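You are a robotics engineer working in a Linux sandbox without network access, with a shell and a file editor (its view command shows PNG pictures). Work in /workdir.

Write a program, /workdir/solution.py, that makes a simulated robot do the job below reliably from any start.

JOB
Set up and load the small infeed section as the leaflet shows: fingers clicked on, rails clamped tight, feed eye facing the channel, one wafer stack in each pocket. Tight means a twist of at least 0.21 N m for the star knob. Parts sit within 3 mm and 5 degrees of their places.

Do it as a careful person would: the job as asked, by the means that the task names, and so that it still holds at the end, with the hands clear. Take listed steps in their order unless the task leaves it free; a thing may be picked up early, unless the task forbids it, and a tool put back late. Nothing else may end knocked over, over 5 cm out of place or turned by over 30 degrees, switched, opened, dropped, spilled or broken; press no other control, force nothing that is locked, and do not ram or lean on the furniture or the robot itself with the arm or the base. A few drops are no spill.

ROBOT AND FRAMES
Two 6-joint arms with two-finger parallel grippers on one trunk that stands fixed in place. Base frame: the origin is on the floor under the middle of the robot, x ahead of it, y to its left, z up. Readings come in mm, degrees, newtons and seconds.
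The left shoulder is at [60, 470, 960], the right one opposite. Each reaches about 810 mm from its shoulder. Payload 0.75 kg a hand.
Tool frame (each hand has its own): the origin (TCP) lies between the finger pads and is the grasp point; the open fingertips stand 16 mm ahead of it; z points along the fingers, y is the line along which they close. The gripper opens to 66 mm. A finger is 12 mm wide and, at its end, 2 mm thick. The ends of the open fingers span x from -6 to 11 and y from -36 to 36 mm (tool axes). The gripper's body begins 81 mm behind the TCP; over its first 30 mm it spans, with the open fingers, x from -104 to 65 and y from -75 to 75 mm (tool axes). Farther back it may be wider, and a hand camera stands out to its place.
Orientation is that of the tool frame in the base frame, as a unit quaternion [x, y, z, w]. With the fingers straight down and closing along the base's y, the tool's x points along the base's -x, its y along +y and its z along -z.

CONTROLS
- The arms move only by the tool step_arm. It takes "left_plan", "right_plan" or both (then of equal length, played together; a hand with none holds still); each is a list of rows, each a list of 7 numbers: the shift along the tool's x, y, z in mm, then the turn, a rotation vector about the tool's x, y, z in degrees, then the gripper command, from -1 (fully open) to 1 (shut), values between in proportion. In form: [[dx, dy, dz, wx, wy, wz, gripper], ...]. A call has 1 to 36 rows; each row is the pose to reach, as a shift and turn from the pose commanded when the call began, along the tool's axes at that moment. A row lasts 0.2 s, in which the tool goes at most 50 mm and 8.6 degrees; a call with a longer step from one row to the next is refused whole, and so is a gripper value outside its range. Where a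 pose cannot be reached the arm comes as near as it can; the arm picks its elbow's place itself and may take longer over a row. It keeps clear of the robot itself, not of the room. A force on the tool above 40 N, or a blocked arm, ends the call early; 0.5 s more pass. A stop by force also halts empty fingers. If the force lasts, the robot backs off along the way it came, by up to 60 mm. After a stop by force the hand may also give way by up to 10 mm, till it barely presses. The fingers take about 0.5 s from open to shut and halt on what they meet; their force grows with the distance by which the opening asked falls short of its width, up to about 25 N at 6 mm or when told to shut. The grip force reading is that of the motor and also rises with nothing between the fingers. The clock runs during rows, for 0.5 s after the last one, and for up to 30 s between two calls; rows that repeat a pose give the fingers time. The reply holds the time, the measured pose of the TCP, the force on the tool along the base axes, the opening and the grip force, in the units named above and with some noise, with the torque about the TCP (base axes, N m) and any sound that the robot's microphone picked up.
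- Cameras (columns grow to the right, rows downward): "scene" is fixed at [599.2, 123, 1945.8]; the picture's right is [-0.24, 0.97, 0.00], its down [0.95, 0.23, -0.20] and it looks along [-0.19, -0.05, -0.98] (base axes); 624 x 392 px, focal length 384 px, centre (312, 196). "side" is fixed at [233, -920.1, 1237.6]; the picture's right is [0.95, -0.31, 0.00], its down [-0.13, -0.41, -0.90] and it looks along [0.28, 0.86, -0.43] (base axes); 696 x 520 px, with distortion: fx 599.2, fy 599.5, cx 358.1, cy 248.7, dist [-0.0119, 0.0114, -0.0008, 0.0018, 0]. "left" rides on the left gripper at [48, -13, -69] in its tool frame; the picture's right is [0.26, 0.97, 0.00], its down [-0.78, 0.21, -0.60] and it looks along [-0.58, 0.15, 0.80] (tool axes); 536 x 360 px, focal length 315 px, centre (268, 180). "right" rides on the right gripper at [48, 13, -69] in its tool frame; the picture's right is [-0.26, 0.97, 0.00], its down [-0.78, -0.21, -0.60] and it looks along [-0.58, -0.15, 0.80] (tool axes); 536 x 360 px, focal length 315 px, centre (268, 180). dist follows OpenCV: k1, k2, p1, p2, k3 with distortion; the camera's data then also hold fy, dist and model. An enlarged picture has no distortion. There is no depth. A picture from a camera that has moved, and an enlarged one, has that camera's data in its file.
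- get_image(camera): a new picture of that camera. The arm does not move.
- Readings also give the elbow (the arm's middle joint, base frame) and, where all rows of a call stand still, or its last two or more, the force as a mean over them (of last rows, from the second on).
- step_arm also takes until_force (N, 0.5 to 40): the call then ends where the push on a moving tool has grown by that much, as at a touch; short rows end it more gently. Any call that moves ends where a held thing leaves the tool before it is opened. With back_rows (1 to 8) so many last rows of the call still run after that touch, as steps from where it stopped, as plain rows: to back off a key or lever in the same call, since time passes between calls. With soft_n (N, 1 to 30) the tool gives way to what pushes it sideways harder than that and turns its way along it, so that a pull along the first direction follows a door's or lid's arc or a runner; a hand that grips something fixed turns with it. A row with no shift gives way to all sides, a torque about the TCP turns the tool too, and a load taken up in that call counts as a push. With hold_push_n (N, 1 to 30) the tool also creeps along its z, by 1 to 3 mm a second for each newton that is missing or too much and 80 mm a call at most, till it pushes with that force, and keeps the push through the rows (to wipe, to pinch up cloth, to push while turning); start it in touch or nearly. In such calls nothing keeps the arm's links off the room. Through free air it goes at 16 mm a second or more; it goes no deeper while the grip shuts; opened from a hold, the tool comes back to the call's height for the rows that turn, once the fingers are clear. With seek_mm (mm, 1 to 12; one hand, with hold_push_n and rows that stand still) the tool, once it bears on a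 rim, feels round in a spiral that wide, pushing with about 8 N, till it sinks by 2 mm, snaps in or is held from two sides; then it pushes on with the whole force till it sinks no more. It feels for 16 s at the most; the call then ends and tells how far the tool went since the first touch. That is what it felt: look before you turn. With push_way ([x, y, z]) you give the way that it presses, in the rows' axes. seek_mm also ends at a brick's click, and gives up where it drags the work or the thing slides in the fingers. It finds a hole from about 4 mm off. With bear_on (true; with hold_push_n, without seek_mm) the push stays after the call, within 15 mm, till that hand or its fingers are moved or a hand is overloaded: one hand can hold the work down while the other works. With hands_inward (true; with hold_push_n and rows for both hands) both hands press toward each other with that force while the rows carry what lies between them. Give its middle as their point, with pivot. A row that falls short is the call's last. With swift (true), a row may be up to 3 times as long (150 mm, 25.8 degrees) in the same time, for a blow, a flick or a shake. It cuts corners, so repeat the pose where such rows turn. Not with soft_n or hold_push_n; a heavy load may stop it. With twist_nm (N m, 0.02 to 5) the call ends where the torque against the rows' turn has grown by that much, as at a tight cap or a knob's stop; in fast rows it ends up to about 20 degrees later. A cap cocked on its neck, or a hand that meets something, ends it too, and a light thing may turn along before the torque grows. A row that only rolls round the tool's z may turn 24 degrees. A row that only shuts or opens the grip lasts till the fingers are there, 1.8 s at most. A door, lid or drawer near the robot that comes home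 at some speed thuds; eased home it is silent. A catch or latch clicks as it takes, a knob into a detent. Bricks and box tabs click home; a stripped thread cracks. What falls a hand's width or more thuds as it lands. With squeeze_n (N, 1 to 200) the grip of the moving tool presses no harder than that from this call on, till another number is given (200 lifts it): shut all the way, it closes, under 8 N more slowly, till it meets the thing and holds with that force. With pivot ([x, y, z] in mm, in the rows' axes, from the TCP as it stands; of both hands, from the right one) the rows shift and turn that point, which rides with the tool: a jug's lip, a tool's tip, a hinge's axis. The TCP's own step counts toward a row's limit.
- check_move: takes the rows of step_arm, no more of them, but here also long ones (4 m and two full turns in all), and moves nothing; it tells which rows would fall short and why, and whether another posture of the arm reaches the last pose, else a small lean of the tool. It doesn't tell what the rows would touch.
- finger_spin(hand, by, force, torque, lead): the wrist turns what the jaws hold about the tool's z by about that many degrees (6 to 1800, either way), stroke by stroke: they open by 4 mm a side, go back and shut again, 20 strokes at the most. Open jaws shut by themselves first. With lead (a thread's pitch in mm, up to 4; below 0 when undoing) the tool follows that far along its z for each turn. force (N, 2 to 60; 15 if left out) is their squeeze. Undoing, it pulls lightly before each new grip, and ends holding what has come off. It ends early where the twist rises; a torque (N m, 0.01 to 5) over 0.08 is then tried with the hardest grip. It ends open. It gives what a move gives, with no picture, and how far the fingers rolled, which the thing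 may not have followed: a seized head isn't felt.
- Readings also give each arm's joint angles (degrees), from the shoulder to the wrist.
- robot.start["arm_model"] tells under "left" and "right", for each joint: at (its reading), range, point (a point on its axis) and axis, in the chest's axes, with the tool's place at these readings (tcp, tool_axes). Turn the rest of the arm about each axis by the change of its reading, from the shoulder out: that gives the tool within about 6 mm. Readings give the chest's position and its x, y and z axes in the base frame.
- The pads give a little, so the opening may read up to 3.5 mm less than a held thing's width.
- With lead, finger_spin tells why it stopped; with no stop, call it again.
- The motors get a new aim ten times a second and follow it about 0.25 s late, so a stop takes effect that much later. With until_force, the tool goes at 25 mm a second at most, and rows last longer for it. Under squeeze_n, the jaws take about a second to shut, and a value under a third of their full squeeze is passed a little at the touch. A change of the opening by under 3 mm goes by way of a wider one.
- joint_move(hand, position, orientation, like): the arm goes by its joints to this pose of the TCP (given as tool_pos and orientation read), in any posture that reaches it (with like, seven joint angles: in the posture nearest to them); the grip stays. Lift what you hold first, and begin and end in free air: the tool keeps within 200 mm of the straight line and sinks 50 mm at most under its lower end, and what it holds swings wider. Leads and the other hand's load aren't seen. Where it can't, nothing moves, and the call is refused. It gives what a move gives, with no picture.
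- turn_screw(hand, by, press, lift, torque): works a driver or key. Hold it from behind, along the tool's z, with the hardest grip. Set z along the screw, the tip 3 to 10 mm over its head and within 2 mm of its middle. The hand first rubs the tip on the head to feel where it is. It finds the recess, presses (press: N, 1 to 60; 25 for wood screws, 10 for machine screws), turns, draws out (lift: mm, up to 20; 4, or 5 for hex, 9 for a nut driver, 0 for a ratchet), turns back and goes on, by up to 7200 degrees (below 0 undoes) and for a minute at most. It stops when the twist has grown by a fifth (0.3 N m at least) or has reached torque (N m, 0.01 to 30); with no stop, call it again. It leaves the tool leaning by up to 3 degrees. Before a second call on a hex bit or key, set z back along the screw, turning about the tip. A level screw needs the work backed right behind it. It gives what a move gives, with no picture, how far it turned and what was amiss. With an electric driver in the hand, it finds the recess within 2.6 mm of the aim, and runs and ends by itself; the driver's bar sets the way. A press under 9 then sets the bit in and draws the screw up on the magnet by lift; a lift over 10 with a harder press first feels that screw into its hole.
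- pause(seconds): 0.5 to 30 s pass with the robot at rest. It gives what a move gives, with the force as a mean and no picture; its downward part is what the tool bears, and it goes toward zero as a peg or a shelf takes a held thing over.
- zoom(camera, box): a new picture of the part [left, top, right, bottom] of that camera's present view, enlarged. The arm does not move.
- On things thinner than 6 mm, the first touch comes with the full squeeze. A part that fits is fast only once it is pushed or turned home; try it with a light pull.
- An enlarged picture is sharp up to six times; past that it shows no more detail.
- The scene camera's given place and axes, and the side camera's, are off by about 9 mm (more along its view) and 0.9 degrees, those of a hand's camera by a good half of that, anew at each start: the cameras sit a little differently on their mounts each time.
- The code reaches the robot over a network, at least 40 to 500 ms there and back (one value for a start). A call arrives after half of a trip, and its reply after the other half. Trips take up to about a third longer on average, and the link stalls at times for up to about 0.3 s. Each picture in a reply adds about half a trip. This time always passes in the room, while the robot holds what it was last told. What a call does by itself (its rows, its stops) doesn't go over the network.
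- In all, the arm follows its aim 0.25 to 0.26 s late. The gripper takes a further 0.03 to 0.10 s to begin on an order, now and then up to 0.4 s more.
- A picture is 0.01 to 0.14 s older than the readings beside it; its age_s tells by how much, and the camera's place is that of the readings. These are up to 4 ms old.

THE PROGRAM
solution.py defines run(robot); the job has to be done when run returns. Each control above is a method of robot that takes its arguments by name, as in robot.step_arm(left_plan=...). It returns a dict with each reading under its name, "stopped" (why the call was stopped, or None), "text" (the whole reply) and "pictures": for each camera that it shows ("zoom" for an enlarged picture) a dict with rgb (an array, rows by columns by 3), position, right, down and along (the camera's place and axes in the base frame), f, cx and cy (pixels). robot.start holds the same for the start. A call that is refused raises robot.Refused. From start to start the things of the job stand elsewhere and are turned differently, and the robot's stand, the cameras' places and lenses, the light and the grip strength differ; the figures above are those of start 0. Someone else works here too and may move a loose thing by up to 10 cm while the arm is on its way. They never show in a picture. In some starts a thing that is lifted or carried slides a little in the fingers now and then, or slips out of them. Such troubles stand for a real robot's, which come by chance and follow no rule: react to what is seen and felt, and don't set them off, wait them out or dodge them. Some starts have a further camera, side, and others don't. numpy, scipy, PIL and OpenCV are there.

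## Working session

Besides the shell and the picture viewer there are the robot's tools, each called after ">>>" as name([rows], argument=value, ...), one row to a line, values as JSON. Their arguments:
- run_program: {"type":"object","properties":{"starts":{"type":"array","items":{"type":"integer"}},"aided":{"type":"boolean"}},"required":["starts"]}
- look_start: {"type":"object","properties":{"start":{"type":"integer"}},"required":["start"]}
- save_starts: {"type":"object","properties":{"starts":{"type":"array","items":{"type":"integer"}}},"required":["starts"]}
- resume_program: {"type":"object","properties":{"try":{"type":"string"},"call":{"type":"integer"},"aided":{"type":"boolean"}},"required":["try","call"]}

Start 0 reads:
time_s: 0.0
left_tool_pos: [294.1, 198.4, 1113.5]
left_orientation: [0.001, 1.0, 0.004, -0.003]
left_force: [-0.2, 0.1, 0.2]
left_torque: [0.01, 0.02, 0.0]
left_opening: 66.0
left_gripper_force: 0.0
left_joint angles: [49.3, 1.1, 0.0, 78.4, 0.0, 101.0, 49.2]
left_elbow: [103.0, 420.0, 1259.1]
right_tool_pos: [282.7, -64.6, 1062.9]
right_orientation: [-0.001, 1.0, -0.005, -0.004]
right_force: [-0.4, 0.1, -0.5]
right_torque: [-0.04, -0.01, -0.02]
right_opening: 66.0
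right_gripper_force: 0.1
right_joint angles: [61.2, 22.3, 0.0, 58.6, 0.1, 99.9, 61.0]
right_elbow: [141.0, -322.0, 1215.0]
chest position: [0.1, -0.0, 960.0]
chest axes: [[1.0, 0.0, 0.0], [0.0, 1.0, 0.0], [0.0, 0.0, 1.0]]
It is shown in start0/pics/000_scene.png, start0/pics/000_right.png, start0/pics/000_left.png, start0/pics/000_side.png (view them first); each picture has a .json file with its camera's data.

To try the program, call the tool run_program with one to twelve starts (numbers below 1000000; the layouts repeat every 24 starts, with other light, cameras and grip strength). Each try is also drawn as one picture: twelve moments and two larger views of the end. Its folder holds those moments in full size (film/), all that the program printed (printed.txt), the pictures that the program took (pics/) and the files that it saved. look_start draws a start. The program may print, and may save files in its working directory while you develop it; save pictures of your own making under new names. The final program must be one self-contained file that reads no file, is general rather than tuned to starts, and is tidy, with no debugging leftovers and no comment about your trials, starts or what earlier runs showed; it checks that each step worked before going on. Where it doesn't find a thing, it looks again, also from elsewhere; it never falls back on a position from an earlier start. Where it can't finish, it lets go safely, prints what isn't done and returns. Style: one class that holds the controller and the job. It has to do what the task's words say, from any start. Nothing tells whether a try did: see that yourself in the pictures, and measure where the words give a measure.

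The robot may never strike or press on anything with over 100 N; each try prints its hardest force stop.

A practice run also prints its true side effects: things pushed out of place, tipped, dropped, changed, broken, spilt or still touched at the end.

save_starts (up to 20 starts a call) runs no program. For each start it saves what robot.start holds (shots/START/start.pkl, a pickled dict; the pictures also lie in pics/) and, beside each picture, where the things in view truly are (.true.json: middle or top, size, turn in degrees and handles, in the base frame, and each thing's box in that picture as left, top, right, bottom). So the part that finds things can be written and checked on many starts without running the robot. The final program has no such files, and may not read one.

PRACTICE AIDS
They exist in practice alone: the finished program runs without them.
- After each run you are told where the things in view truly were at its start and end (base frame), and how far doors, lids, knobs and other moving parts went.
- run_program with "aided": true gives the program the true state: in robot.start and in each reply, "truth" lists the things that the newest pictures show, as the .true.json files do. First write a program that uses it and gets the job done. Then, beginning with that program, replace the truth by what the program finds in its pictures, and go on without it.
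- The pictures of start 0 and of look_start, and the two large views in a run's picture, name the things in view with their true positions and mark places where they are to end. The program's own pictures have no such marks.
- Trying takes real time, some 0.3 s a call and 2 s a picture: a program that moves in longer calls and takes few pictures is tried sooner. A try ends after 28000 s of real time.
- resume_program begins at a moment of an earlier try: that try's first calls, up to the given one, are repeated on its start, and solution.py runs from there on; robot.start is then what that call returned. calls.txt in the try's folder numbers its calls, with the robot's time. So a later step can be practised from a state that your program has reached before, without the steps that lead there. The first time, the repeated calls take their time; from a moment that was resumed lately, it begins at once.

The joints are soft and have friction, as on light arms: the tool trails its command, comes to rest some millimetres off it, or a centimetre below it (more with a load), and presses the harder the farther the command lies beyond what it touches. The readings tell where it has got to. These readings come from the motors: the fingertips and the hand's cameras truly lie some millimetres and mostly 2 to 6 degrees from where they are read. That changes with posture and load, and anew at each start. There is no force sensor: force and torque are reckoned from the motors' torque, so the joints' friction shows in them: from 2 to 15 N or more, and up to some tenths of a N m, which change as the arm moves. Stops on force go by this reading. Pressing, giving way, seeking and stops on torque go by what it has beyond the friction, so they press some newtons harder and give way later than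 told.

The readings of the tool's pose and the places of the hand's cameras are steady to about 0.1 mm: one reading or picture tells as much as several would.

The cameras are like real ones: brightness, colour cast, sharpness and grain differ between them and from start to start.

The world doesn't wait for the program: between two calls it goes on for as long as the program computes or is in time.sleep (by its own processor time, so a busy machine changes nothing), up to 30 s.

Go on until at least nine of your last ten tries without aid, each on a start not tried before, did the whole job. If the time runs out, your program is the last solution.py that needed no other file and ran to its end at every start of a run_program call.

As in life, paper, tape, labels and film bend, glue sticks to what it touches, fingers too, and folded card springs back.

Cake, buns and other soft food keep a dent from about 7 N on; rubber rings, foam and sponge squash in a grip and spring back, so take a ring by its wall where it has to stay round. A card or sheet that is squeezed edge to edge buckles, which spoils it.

```bash
cd /workdir; ls -laR . | head -50; for f in start0/pics/*.json; do echo $f; cat $f; echo; done; nproc; python3 -V
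```

```text
.:
total 16
drwxr-xr-x  4 agent agent 4096 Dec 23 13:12 .
drwxr-xr-x 22 root  root  4096 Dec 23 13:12 ..
drwxr-xr-x  2 agent agent 4096 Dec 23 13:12 pics
drwxr-xr-x  3 agent agent 4096 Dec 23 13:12 start0

./pics:
total 8
drwxr-xr-x 2 agent agent 4096 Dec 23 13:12 .
drwxr-xr-x 4 agent agent 4096 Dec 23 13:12 ..

./start0:
total 12
drwxr-xr-x 3 agent agent 4096 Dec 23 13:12 .
drwxr-xr-x 4 agent agent 4096 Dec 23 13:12 ..
drwxr-xr-x 2 agent agent 4096 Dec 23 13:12 pics

./start0/pics:
total 1308
drwxr-xr-x 2 agent agent   4096 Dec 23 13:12 .
drwxr-xr-x 3 agent agent   4096 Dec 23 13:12 ..
-rw-r--r-- 1 agent agent    193 Jan  1  1970 000_left.json
-rw-r--r-- 1 agent agent 241338 Jan  1  1970 000_left.png
-rw-r--r-- 1 agent agent    195 Jan  1  1970 000_right.json
-rw-r--r-- 1 agent agent 274679 Jan  1  1970 000_right.png
-rw-r--r-- 1 agent agent    196 Jan  1  1970 000_scene.json
-rw-r--r-- 1 agent agent 335887 Jan  1  1970 000_scene.png
-rw-r--r-- 1 agent agent    275 Jan  1  1970 000_side.json
-rw-r--r-- 1 agent agent 450983 Jan  1  1970 000_side.png
start0/pics/000_left.json
{"position": [246.3, 185.3, 1182.9], "right": [-0.2546, 0.967, 0.0081], "down": [0.7782, 0.1999, 0.5953], "along": [0.574, 0.1578, -0.8035], "f": 315.4, "cx": 268.0, "cy": 180.0, "age_s": 0.04}
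start0/pics/000_right.json
{"position": [235.8, -51.9, 1133.0], "right": [0.2543, 0.967, -0.0127], "down": [0.7795, -0.1972, 0.5946], "along": [0.5725, -0.161, -0.804], "f": 315.4, "cx": 268.0, "cy": 180.0, "age_s": 0.031}
start0/pics/000_scene.json
{"position": [599.2, 123.0, 1945.8], "right": [-0.2383, 0.9712, 0.0], "down": [0.9517, 0.2335, -0.1995], "along": [-0.1937, -0.0475, -0.9799], "f": 384.3, "cx": 312.0, "cy": 196.0, "age_s": 0.044}
start0/pics/000_side.json
{"position": [233.0, -920.1, 1237.6], "right": [0.952, -0.3059, 0.0], "down": [-0.1317, -0.4099, -0.9026], "along": [0.2761, 0.8593, -0.4306], "f": 599.2, "cx": 358.1, "cy": 248.7, "fy": 599.5, "dist": [-0.0119, 0.0114, -0.0008, 0.0018, 0], "model": "radial", "age_s": 0.047}
2
Python 3.13.15
```

View /workdir/start0/pics/000_scene.png

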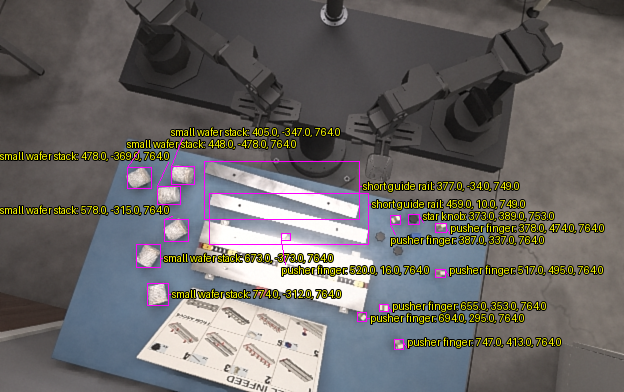

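View /workdir/start0/pics/000_right.png

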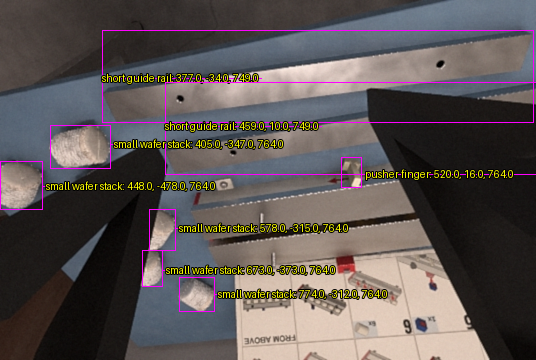

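View /workdir/start0/pics/000_left.png

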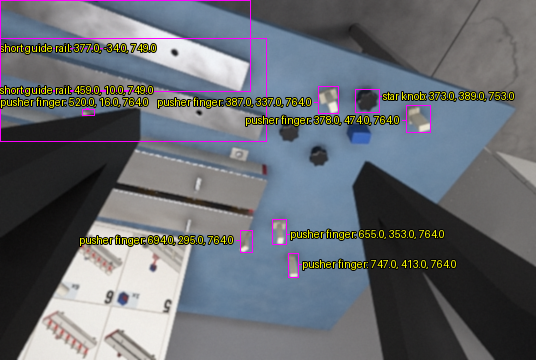

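View /workdir/start0/pics/000_side.png

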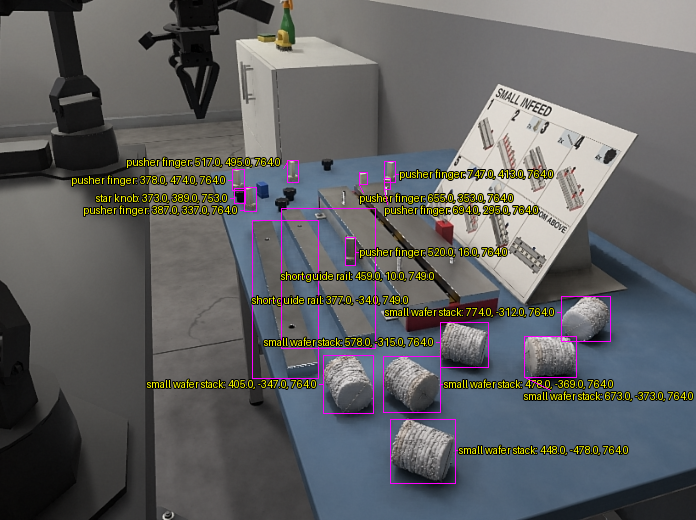

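>>> save_starts(starts=[0,1,2,3,4,5,6,7,8,9,10,11,12,13,14,15,16,17,18,19])

```text
shots/0: start.pkl, pics/000_scene.true.json, pics/000_right.true.json, pics/000_left.true.json, pics/000_side.true.json
shots/1: start.pkl, pics/000_scene.true.json, pics/000_right.true.json, pics/000_left.true.json, pics/000_side.true.json
shots/2: start.pkl, pics/000_scene.true.json, pics/000_right.true.json, pics/000_left.true.json, pics/000_side.true.json
shots/3: start.pkl, pics/000_scene.true.json, pics/000_right.true.json, pics/000_left.true.json, pics/000_side.true.json
shots/4: start.pkl, pics/000_scene.true.json, pics/000_right.true.json, pics/000_left.true.json, pics/000_side.true.json
shots/5: start.pkl, pics/000_scene.true.json, pics/000_right.true.json, pics/000_left.true.json, pics/000_side.true.json
shots/6: start.pkl, pics/000_scene.true.json, pics/000_right.true.json, pics/000_left.true.json, pics/000_side.true.json
shots/7: start.pkl, pics/000_scene.true.json, pics/000_right.true.json, pics/000_left.true.json, pics/000_side.true.json
shots/8: start.pkl, pics/000_scene.true.json, pics/000_right.true.json, pics/000_left.true.json, pics/000_side.true.json
shots/9: start.pkl, pics/000_scene.true.json, pics/000_right.true.json, pics/000_left.true.json, pics/000_side.true.json
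shots/10: start.pkl, pics/000_scene.true.json, pics/000_right.true.json, pics/000_left.true.json, pics/000_side.true.json
shots/11: start.pkl, pics/000_scene.true.json, pics/000_right.true.json, pics/000_left.true.json, pics/000_side.true.json
shots/12: start.pkl, pics/000_scene.true.json, pics/000_right.true.json, pics/000_left.true.json, pics/000_side.true.json
shots/13: start.pkl, pics/000_scene.true.json, pics/000_right.true.json, pics/000_left.true.json, pics/000_side.true.json
shots/14: start.pkl, pics/000_scene.true.json, pics/000_right.true.json, pics/000_left.true.json, pics/000_side.true.json
shots/15: start.pkl, pics/000_scene.true.json, pics/000_right.true.json, pics/000_left.true.json, pics/000_side.true.json
shots/16: start.pkl, pics/000_scene.true.json, pics/000_right.true.json, pics/000_left.true.json, pics/000_side.true.json
shots/17: start.pkl, pics/000_scene.true.json, pics/000_right.true.json, pics/000_left.true.json, pics/000_side.true.json
shots/18: start.pkl, pics/000_scene.true.json, pics/000_right.true.json, pics/000_left.true.json, pics/000_side.true.json
shots/19: start.pkl, pics/000_scene.true.json, pics/000_right.true.json, pics/000_left.true.json, pics/000_side.true.json
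```

```bash
cd /workdir; cat > solution.py <<'EOF'
import numpy as np
from PIL import Image
def run(robot):
    print(robot.start.keys())
    print(robot.start['text'])
    print(robot.start['arm_model'])
    print(robot.start.get('truth'))
    for i,(cam,box) in enumerate([('side',[430,75,645,310]),('scene',[130,280,330,392]),('scene',[185,220,385,330]),('side',[310,170,510,340]),('right',[230,240,450,360]),('left',[0,220,200,360]),('left',[270,70,440,180])]):
        r=robot.zoom(camera=cam,box=box)
        print(r['text'])
        p=r['pictures']['zoom']
        print({k:(v if k!='rgb' else v.shape) for k,v in p.items()})
EOF
```

```text
(no output)
```

>>> run_program(starts=[0], aided=true)

```text
start 0: the program ran to its end; ended at 2 s after 7 calls; force stops 0; side effects: none; picture: runs/002_start0/film.png
truly, at the start (base frame, mm): short guide rail middle [377.0, -34.0, 749.0], turned -94.0 degrees; short guide rail middle [459.0, 10.0, 749.0], turned -90.0 degrees; small wafer stack middle [578.0, -315.0, 764.0], turned -43.0 degrees; small wafer stack middle [478.0, -369.0, 764.0], turned 111.0 degrees; small wafer stack middle [448.0, -478.0, 764.0], turned -47.0 degrees; small wafer stack middle [405.0, -347.0, 764.0], turned -89.0 degrees; small wafer stack middle [774.0, -312.0, 764.0], turned -152.0 degrees; small wafer stack middle [673.0, -373.0, 764.0], turned -14.0 degrees; pusher finger middle [655.0, 353.0, 764.0], turned -80.0 degrees; pusher finger middle [517.0, 495.0, 764.0], turned 12.0 degrees; pusher finger middle [747.0, 413.0, 764.0], turned 25.0 degrees; pusher finger middle [694.0, 295.0, 764.0], turned 61.0 degrees; pusher finger middle [378.0, 474.0, 764.0], turned -145.0 degrees; pusher finger middle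 [387.0, 337.0, 764.0], turned 129.0 degrees; pusher finger middle [520.0, 16.0, 764.0], turned 68.0 degrees; star knob middle [373.0, 389.0, 753.0], turned 138.0 degrees
truly, at the end (base frame, mm): short guide rail middle [377.0, -34.0, 749.0], turned -94.0 degrees; short guide rail middle [459.0, 10.0, 749.0], turned -90.0 degrees; small wafer stack middle [578.0, -315.0, 764.0], turned -43.0 degrees; small wafer stack middle [478.0, -369.0, 764.0], turned 111.0 degrees; small wafer stack middle [448.0, -478.0, 764.0], turned -47.0 degrees; small wafer stack middle [405.0, -347.0, 764.0], turned -89.0 degrees; small wafer stack middle [774.0, -312.0, 764.0], turned -152.0 degrees; small wafer stack middle [673.0, -373.0, 764.0], turned -14.0 degrees; pusher finger middle [655.0, 353.0, 764.0], turned -80.0 degrees; pusher finger middle [517.0, 495.0, 764.0], turned 12.0 degrees; pusher finger middle [747.0, 413.0, 764.0], turned 25.0 degrees; pusher finger middle [694.0, 295.0, 764.0], turned 61.0 degrees; pusher finger middle [378.0, 474.0, 764.0], turned -145.0 degrees; pusher finger middle [387.0, 337.0, 764.0], turned 129.0 degrees; pusher finger middle [520.0, 16.0, 764.0], turned 68.0 degrees; star knob middle [373.0, 389.0, 753.0], turned 138.0 degrees
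 [387.0, 337.0, 764.0], 'size': [24.0, 15.0, 49.0], 'yaw': 129.0, 'tilt': 0, 'foot_top_z': [740.0, 789.0]}, {'name': 'pusher finger', 'centre': [520.0, 16.0, 764.0], 'size': [24.0, 15.0, 49.0], 'yaw': 68.0, 'tilt': 0, 'foot_top_z': [740.0, 789.0]}, {'name': 'star knob', 'centre': [373.0, 389.0, 753.0], 'size': [30.0, 31.0, 27.0], 'yaw': 138.0, 'tilt': 0, 'foot_top_z': [740.0, 767.0]}]
2.20 times; it has an f, cx and cy of its own
{'position': array([ 233. , -920.1, 1237.6]), 'right': array([ 0.952 , -0.3059,  0.    ]), 'down': array([-0.1317, -0.4099, -0.9026]), 'along': array([ 0.2761,  0.8593, -0.4306]), 'f': 1318.3, 'cx': -46.6, 'cy': 381.9, 'age_s': 0.024, 'rgb': (517, 696, 3)}
3.12 times; it has an f, cx and cy of its own
{'position': array([ 599.2,  123. , 1945.8]), 'right': array([-0.2383,  0.9712,  0.    ]), 'down': array([ 0.9517,  0.2335, -0.1995]), 'along': array([-0.1937, -0.0475, -0.9799]), 'f': 1199.0, 'cx': 567.8, 'cy': -219.5, 'age_s': 0.028, 'rgb': (392, 624, 3)}
3.12 times; it has an f, cx and cy of its own
{'position': array([ 599.2,  123. , 1945.8]), 'right': array([-0.2383,  0.9712,  0.    ]), 'down': array([ 0.9517,  0.2335, -0.1995]), 'along': array([-0.1937, -0.0475, -0.9799]), 'f': 1199.0, 'cx': 396.2, 'cy': -50.5, 'age_s': 0.021, 'rgb': (392, 624, 3)}
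3.04 times; it has an f, cx and cy of its own
{'position': array([ 233. , -920.1, 1237.6]), 'right': array([ 0.952 , -0.3059,  0.    ]), 'down': array([-0.1317, -0.4099, -0.9026]), 'along': array([ 0.2761,  0.8593, -0.4306]), 'f': 1823.2, 'cx': 190.3, 'cy': 239.3, 'age_s': 0.052, 'rgb': (517, 696, 3)}
2.44 times; it has an f, cx and cy of its own
{'position': array([ 235.9,  -51.9, 1133. ]), 'right': array([ 0.2543,  0.967 , -0.0127]), 'down': array([ 0.7795, -0.1973,  0.5946]), 'along': array([ 0.5725, -0.1611, -0.804 ]), 'f': 768.4, 'cx': 92.6, 'cy': -78.5, 'age_s': 0.032, 'rgb': (360, 536, 3)}
2.57 times; it has an f, cx and cy of its own
{'position': array([ 246.4,  185.3, 1182.8]), 'right': array([-0.2547,  0.967 ,  0.0081]), 'down': array([0.7782, 0.2   , 0.5953]), 'along': array([ 0.574 ,  0.1579, -0.8035]), 'f': 811.0, 'cx': 689.1, 'cy': -102.9, 'age_s': 0.038, 'rgb': (360, 536, 3)}
3.15 times; it has an f, cx and cy of its own
{'position': array([ 246.4,  185.3, 1182.8]), 'right': array([-0.2547,  0.967 ,  0.0081]), 'down': array([0.7782, 0.2   , 0.5953]), 'along': array([ 0.574 ,  0.1579, -0.8035]), 'f': 994.4, 'cx': -6.3, 'cy': 353.4, 'age_s': 0.046, 'rgb': (360, 536, 3)}
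```

```bash
cd /workdir; ls -R runs | head -50; cat runs/002_start0/printed.txt | head -40; cat runs/002_start0/calls.txt; cat shots/0/pics/000_scene.true.json; ls shots/*/pics | head -50
```

```text
runs:
002_start0

runs/002_start0:
calls.txt
film
film.png
pics
printed.txt
solution.py

runs/002_start0/film:
00_0s.png
01_0s.png
02_0s.png
03_0s.png
04_0s.png
05_0s.png
06_2s.png
07_2s.png
08_2s.png
09_2s.png
10_2s.png
11_2s.png

runs/002_start0/pics:
000_left.json
000_left.png
000_right.json
000_right.png
000_scene.json
000_scene.png
000_side.json
000_side.png
001_zoom.json
001_zoom.png
002_zoom.json
002_zoom.png
003_zoom.json
003_zoom.png
004_zoom.json
004_zoom.png
005_zoom.json
005_zoom.png
006_zoom.json
006_zoom.png
007_zoom.json
007_zoom.png
dict_keys(['stopped', 'text', 'time_s', 'left_tool_pos', 'left_orientation', 'left_force', 'left_torque', 'left_opening', 'left_gripper_force', 'left_joint angles', 'left_elbow', 'right_tool_pos', 'right_orientation', 'right_force', 'right_torque', 'right_opening', 'right_gripper_force', 'right_joint angles', 'right_elbow', 'chest position', 'chest axes', 'truth', 'pictures', 'arm_model'])
time_s: 0.0
left_tool_pos: [294.1, 198.4, 1113.5]
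left_orientation: [0.001, 1.0, 0.004, -0.003]
left_force: [-0.2, 0.1, 0.2]
left_torque: [0.01, 0.02, 0.0]
left_opening: 66.0
left_gripper_force: 0.0
left_joint angles: [49.3, 1.1, 0.0, 78.4, 0.0, 101.0, 49.2]
left_elbow: [103.0, 420.0, 1259.1]
right_tool_pos: [282.7, -64.6, 1062.9]
right_orientation: [-0.001, 1.0, -0.005, -0.004]
right_force: [-0.4, 0.1, -0.5]
right_torque: [-0.04, -0.01, -0.02]
right_opening: 66.0
right_gripper_force: 0.1
right_joint angles: [61.2, 22.3, 0.0, 58.6, 0.1, 99.9, 61.0]
right_elbow: [141.0, -322.0, 1215.0]
chest position: [0.1, -0.0, 960.0]
chest axes: [[1.0, 0.0, 0.0], [0.0, 1.0, 0.0], [0.0, 0.0, 1.0]]
{'left': {'at': [49.28, 1.12, 0.01, 78.45, -0.05, 101.02, 49.15], 'range': [[-175.0, 175.0], [-104.0, 70.0], [0.0, 0.0], [2.0, 178.0], [-175.0, 175.0], [-105.0, 126.0], [-175.0, 175.0]], 'point': [[60.0, 470.0, -48.0], [60.0, 470.0, 0.0], [60.0, 470.0, 0.0], [102.7, 420.4, 298.8], [231.0, 271.3, 335.0], [295.1, 196.8, 353.1], [294.5, 197.7, 248.4]], 'axis': [[0.0, 0.0, -1.0], [0.758, 0.6523, 0.0], [0.0, 0.0, 0.0], [0.758, 0.6523, 0.0], [-0.6415, 0.7454, -0.1811], [0.7579, 0.6524, 0.0008], [0.0061, -0.0083, 0.9999]], 'slides': [False, False, False, False, False, False, False], 'tcp': [294.0, 198.4, 153.4], 'tool_axes': [[-1.0, 0.0013, 0.0053], [0.0014, 1.0, 0.0083], [-0.0053, 0.0083, -1.0]]}, 'right': {'at': [61.17, 22.3, 0.0, 58.58, 0.11, 99.89, 61.03], 'range': [[-175.0, 175.0], [-104.0, 70.0], [0.0, 0.0], [2.0, 178.0], [-175.0, 175.0], [-105.0, 126.0], [-175.0, 175.0]], 'point': [[60.0, -470.0, -48.1], [60.0, -470.0, 0.0], [60.0, -470.0, 0.0], [141.4, -322.0, 255.0], [236.7, -149.0, 286.7], [284.3, -62.5, 302.6], [283.4, -63.6, 197.8]], 'axis': [[0.0, 0.0, 1.0], [-0.8761, 0.4822, 0.0], [0.0, 0.0, 0.0], [-0.8761, 0.4822, 0.0], [0.4761, 0.865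, 0.1586], [-0.8762, 0.4819, 0.0019], [-0.0081, -0.0107, -0.9999]], 'slides': [False, False, False, False, False, False, False], 'tcp': [282.7, -64.7, 102.8], 'tool_axes': [[-1.0, -0.0019, 0.0073], [-0.002, 0.9999, -0.0107], [-0.0073, -0.0107, -0.9999]]}}
[{'name': 'short guide rail', 'centre': [377.0, -34.0, 749.0], 'size': [500.0, 40.0, 18.0], 'yaw': -94.0, 'tilt': 0, 'foot_top_z': [740.0, 758.0]}, {'name': 'short guide rail', 'centre': [459.0, 10.0, 749.0], 'size': [500.0, 40.0, 18.0], 'yaw': -90.0, 'tilt': 0, 'foot_top_z': [740.0, 758.0]}, {'name': 'small wafer stack', 'centre': [578.0, -315.0, 764.0], 'size': [52.0, 48.0, 48.0], 'yaw': -43.0, 'tilt': 0, 'foot_top_z': [740.0, 788.0]}, {'name': 'small wafer stack', 'centre': [478.0, -369.0, 764.0], 'size': [52.0, 48.0, 48.0], 'yaw': 111.0, 'tilt': 0, 'foot_top_z': [740.0, 788.0]}, {'name': 'small wafer stack', 'centre': [448.0, -478.0, 764.0], 'size': [52.0, 48.0, 48.0], 'yaw': -47.0, 'tilt': 0, 'foot_top_z': [740.0, 788.0]}, {'name': 'small wafer stack', 'centre': [405.0, -347.0, 764.0], 'size': [52.0, 48.0, 48.0], 'yaw': -89.0, 'tilt': 0, 'foot_top_z': [740.0, 788.0]}, {'name': 'small wafer stack', 'centre': [774.0, -312.0, 764.0], 'size': [52.0, 48.0, 48.0], 'yaw': -152.0, 'tilt': 0, 'foot_top_z': [740.0, 788.0]}, {'name': 'small wafer stack', 'centre': [673.0, -373.0, 764.0], 'size': [52.0, 48.0, 48.0], 'yaw': -14.0, 'tilt': 0, 'foot_top_z': [740.0, 788.0]}, {'name': 'pusher finger', 'centre': [655.0, 353.0, 764.0], 'size': [24.0, 15.0, 49.0], 'yaw': -80.0, 'tilt': 0, 'foot_top_z': [740.0, 789.0]}, {'name': 'pusher finger', 'centre': [517.0, 495.0, 764.0], 'size': [24.0, 15.0, 49.0], 'yaw': 12.0, 'tilt': 0, 'foot_top_z': [740.0, 789.0]}, {'name': 'pusher finger', 'centre': [747.0, 413.0, 764.0], 'size': [24.0, 15.0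, 49.0], 'yaw': 25.0, 'tilt': 0, 'foot_top_z': [740.0, 789.0]}, {'name': 'pusher finger', 'centre': [694.0, 295.0, 764.0], 'size': [24.0, 15.0, 49.0], 'yaw': 61.0, 'tilt': 0, 'foot_top_z': [740.0, 789.0]}, {'name': 'pusher finger', 'centre': [378.0, 474.0, 764.0], 'size': [24.0, 15.0, 49.0], 'yaw': -145.0, 'tilt': 0, 'foot_top_z': [740.0, 789.0]}, {'name': 'pusher finger', 'centre': [387.0, 337.0, 764.0], 'size': [24.0, 15.0, 49.0], 'yaw': 129.0, 'tilt': 0, 'foot_top_z': [740.0, 789.0]}, {'name': 'pusher finger', 'centre': [520.0, 16.0, 764.0], 'size': [24.0, 15.0, 49.0], 'yaw': 68.0, 'tilt': 0, 'foot_top_z': [740.0, 789.0]}, {'name': 'star knob', 'centre': [373.0, 389.0, 753.0], 'size': [30.0, 31.0, 27.0], 'yaw': 138.0, 'tilt': 0, 'foot_top_z': [740.0, 767.0]}]
2.20 times; it has an f, cx and cy of its own
{'position': array([ 233. , -920.1, 1237.6]), 'right': array([ 0.952 , -0.3059,  0.    ]), 'down': array([-0.1317, -0.4099, -0.9026]), 'along': array([ 0.2761,  0.8593, -0.4306]), 'f': 1318.3, 'cx': -46.6, 'cy': 381.9, 'age_s': 0.024, 'rgb': (517, 696, 3)}
3.12 times; it has an f, cx and cy of its own
{'position': array([ 599.2,  123. , 1945.8]), 'right': array([-0.2383,  0.9712,  0.    ]), 'down': array([ 0.9517,  0.2335, -0.1995]), 'along': array([-0.1937, -0.0475, -0.9799]), 'f': 1199.0, 'cx': 567.8, 'cy': -219.5, 'age_s': 0.028, 'rgb': (392, 624, 3)}
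3.12 times; it has an f, cx and cy of its own
{'position': array([ 599.2,  123. , 1945.8]), 'right': array([-0.2383,  0.9712,  0.    ]), 'down': array([ 0.9517,  0.2335, -0.1995]), 'along': array([-0.1937, -0.0475, -0.9799]), 'f': 1199.0, 'cx': 396.2, 'cy': -50.5, 'age_s': 0.021, 'rgb': (392, 624, 3)}
3.04 times; it has an f, cx and cy of its own
{'position': array([ 233. , -920.1, 1237.6]), 'right': array([ 0.952 , -0.3059,  0.    ]), 'down': array([-0.1317, -0.4099, -0.9026]), 'along': array([ 0.2761,  0.8593, -0.4306]), 'f': 1823.2, 'cx': 190.3, 'cy': 239.3, 'age_s': 0.052, 'rgb': (517, 696, 3)}
2.44 times; it has an f, cx and cy of its own
{'position': array([ 235.9,  -51.9, 1133. ]), 'right': array([ 0.2543,  0.967 , -0.0127]), 'down': array([ 0.7795, -0.1973,  0.5946]), 'along': array([ 0.5725, -0.1611, -0.804 ]), 'f': 768.4, 'cx': 92.6, 'cy': -78.5, 'age_s': 0.032, 'rgb': (360, 536, 3)}
2.57 times; it has an f, cx and cy of its own
{'position': array([ 246.4,  185.3, 1182.8]), 'right': array([-0.2547,  0.967 ,  0.0081]), 'down': array([0.7782, 0.2   , 0.5953]), 'along': array([ 0.574 ,  0.1579, -0.8035]), 'f': 811.0, 'cx': 689.1, 'cy': -102.9, 'age_s': 0.038, 'rgb': (360, 536, 3)}
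3.15 times; it has an f, cx and cy of its own
{'position': array([ 246.4,  185.3, 1182.8]), 'right': array([-0.2547,  0.967 ,  0.0081]), 'down': array([0.7782, 0.2   , 0.5953]), 'along': array([ 0.574 ,  0.1579, -0.8035]), 'f': 994.4, 'cx': -6.3, 'cy': 353.4, 'age_s': 0.046, 'rgb': (360, 536, 3)}
1 0.1 s zoom
2 0.3 s zoom
3 0.6 s zoom
4 0.9 s zoom
5 1.1 s zoom
6 1.3 s zoom
7 1.6 s zoom
{"time_s": 0.0, "things": [{"name": "short guide rail", "centre": [377.0, -34.0, 749.0], "size": [500.0, 40.0, 18.0], "yaw": -94.0, "tilt": 0, "foot_top_z": [740.0, 758.0], "box": [204, 161, 359, 219]}, {"name": "short guide rail", "centre": [459.0, 10.0, 749.0], "size": [500.0, 40.0, 18.0], "yaw": -90.0, "tilt": 0, "foot_top_z": [740.0, 758.0], "box": [209, 193, 368, 244]}, {"name": "small wafer stack", "centre": [578.0, -315.0, 764.0], "size": [52.0, 48.0, 48.0], "yaw": -43.0, "tilt": 0, "foot_top_z": [740.0, 788.0], "box": [164, 219, 188, 241]}, {"name": "small wafer stack", "centre": [478.0, -369.0, 764.0], "size": [52.0, 48.0, 48.0], "yaw": 111.0, "tilt": 0, "foot_top_z": [740.0, 788.0], "box": [157, 186, 180, 204]}, {"name": "small wafer stack", "centre": [448.0, -478.0, 764.0], "size": [52.0, 48.0, 48.0], "yaw": -47.0, "tilt": 0, "foot_top_z": [740.0, 788.0], "box": [127, 167, 151, 188]}, {"name": "small wafer stack", "centre": [405.0, -347.0, 764.0], "size": [52.0, 48.0, 48.0], "yaw": -89.0, "tilt": 0, "foot_top_z": [740.0, 788.0], "box": [171, 166, 194, 184]}, {"name": "small wafer stack", "centre": [774.0, -312.0, 764.0], "size": [52.0, 48.0, 48.0], "yaw": -152.0, "tilt": 0, "foot_top_z": [740.0, 788.0], "box": [147, 283, 168, 305]}, {"name": "small wafer stack", "centre": [673.0, -373.0, 764.0], "size": [52.0, 48.0, 48.0], "yaw": -14.0, "tilt": 0, "foot_top_z": [740.0, 788.0], "box":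 [136, 244, 160, 267]}, {"name": "pusher finger", "centre": [655.0, 353.0, 764.0], "size": [24.0, 15.0, 49.0], "yaw": -80.0, "tilt": 0, "foot_top_z": [740.0, 789.0], "box": [379, 304, 388, 311]}, {"name": "pusher finger", "centre": [517.0, 495.0, 764.0], "size": [24.0, 15.0, 49.0], "yaw": 12.0, "tilt": 0, "foot_top_z": [740.0, 789.0], "box": [435, 269, 445, 277]}, {"name": "pusher finger", "centre": [747.0, 413.0, 764.0], "size": [24.0, 15.0, 49.0], "yaw": 25.0, "tilt": 0, "foot_top_z": [740.0, 789.0], "box": [394, 339, 403, 349]}, {"name": "pusher finger", "centre": [694.0, 295.0, 764.0], "size": [24.0, 15.0, 49.0], "yaw": 61.0, "tilt": 0, "foot_top_z": [740.0, 789.0], "box": [357, 312, 366, 321]}, {"name": "pusher finger", "centre": [378.0, 474.0, 764.0], "size": [24.0, 15.0, 49.0], "yaw": -145.0, "tilt": 0, "foot_top_z": [740.0, 789.0], "box": [435, 223, 446, 232]}, {"name": "pusher finger", "centre": [387.0, 337.0, 764.0], "size": [24.0, 15.0, 49.0], "yaw": 129.0, "tilt": 0, "foot_top_z": [740.0, 789.0], "box": [390, 215, 400, 224]}, {"name": "pusher finger", "centre": [520.0, 16.0, 764.0], "size": [24.0, 15.0, 49.0], "yaw": 68.0, "tilt": 0, "foot_top_z": [740.0, 789.0], "box": [281, 233, 290, 240]}, {"name": "star knob", "centre": [373.0, 389.0, 753.0], "size": [30.0, 31.0, 27.0], "yaw": 138.0, "tilt": 0, "foot_top_z": [740.0, 767.0], "box": [408, 214, 419, 224]}]}shots/0/pics:
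000_left.json
000_left.png
000_left.true.json
000_right.json
000_right.png
000_right.true.json
000_scene.json
000_scene.png
000_scene.true.json
000_side.json
000_side.png
000_side.true.json

shots/1/pics:
000_left.json
000_left.png
000_left.true.json
000_right.json
000_right.png
000_right.true.json
000_scene.json
000_scene.png
000_scene.true.json
000_side.json
000_side.png
000_side.true.json

shots/10/pics:
000_left.json
000_left.png
000_left.true.json
000_right.json
000_right.png
000_right.true.json
000_scene.json
000_scene.png
000_scene.true.json
000_side.json
000_side.png
000_side.true.json

shots/11/pics:
000_left.json
000_left.png
000_left.true.json
000_right.json
000_right.png
000_right.true.json
000_scene.json
```

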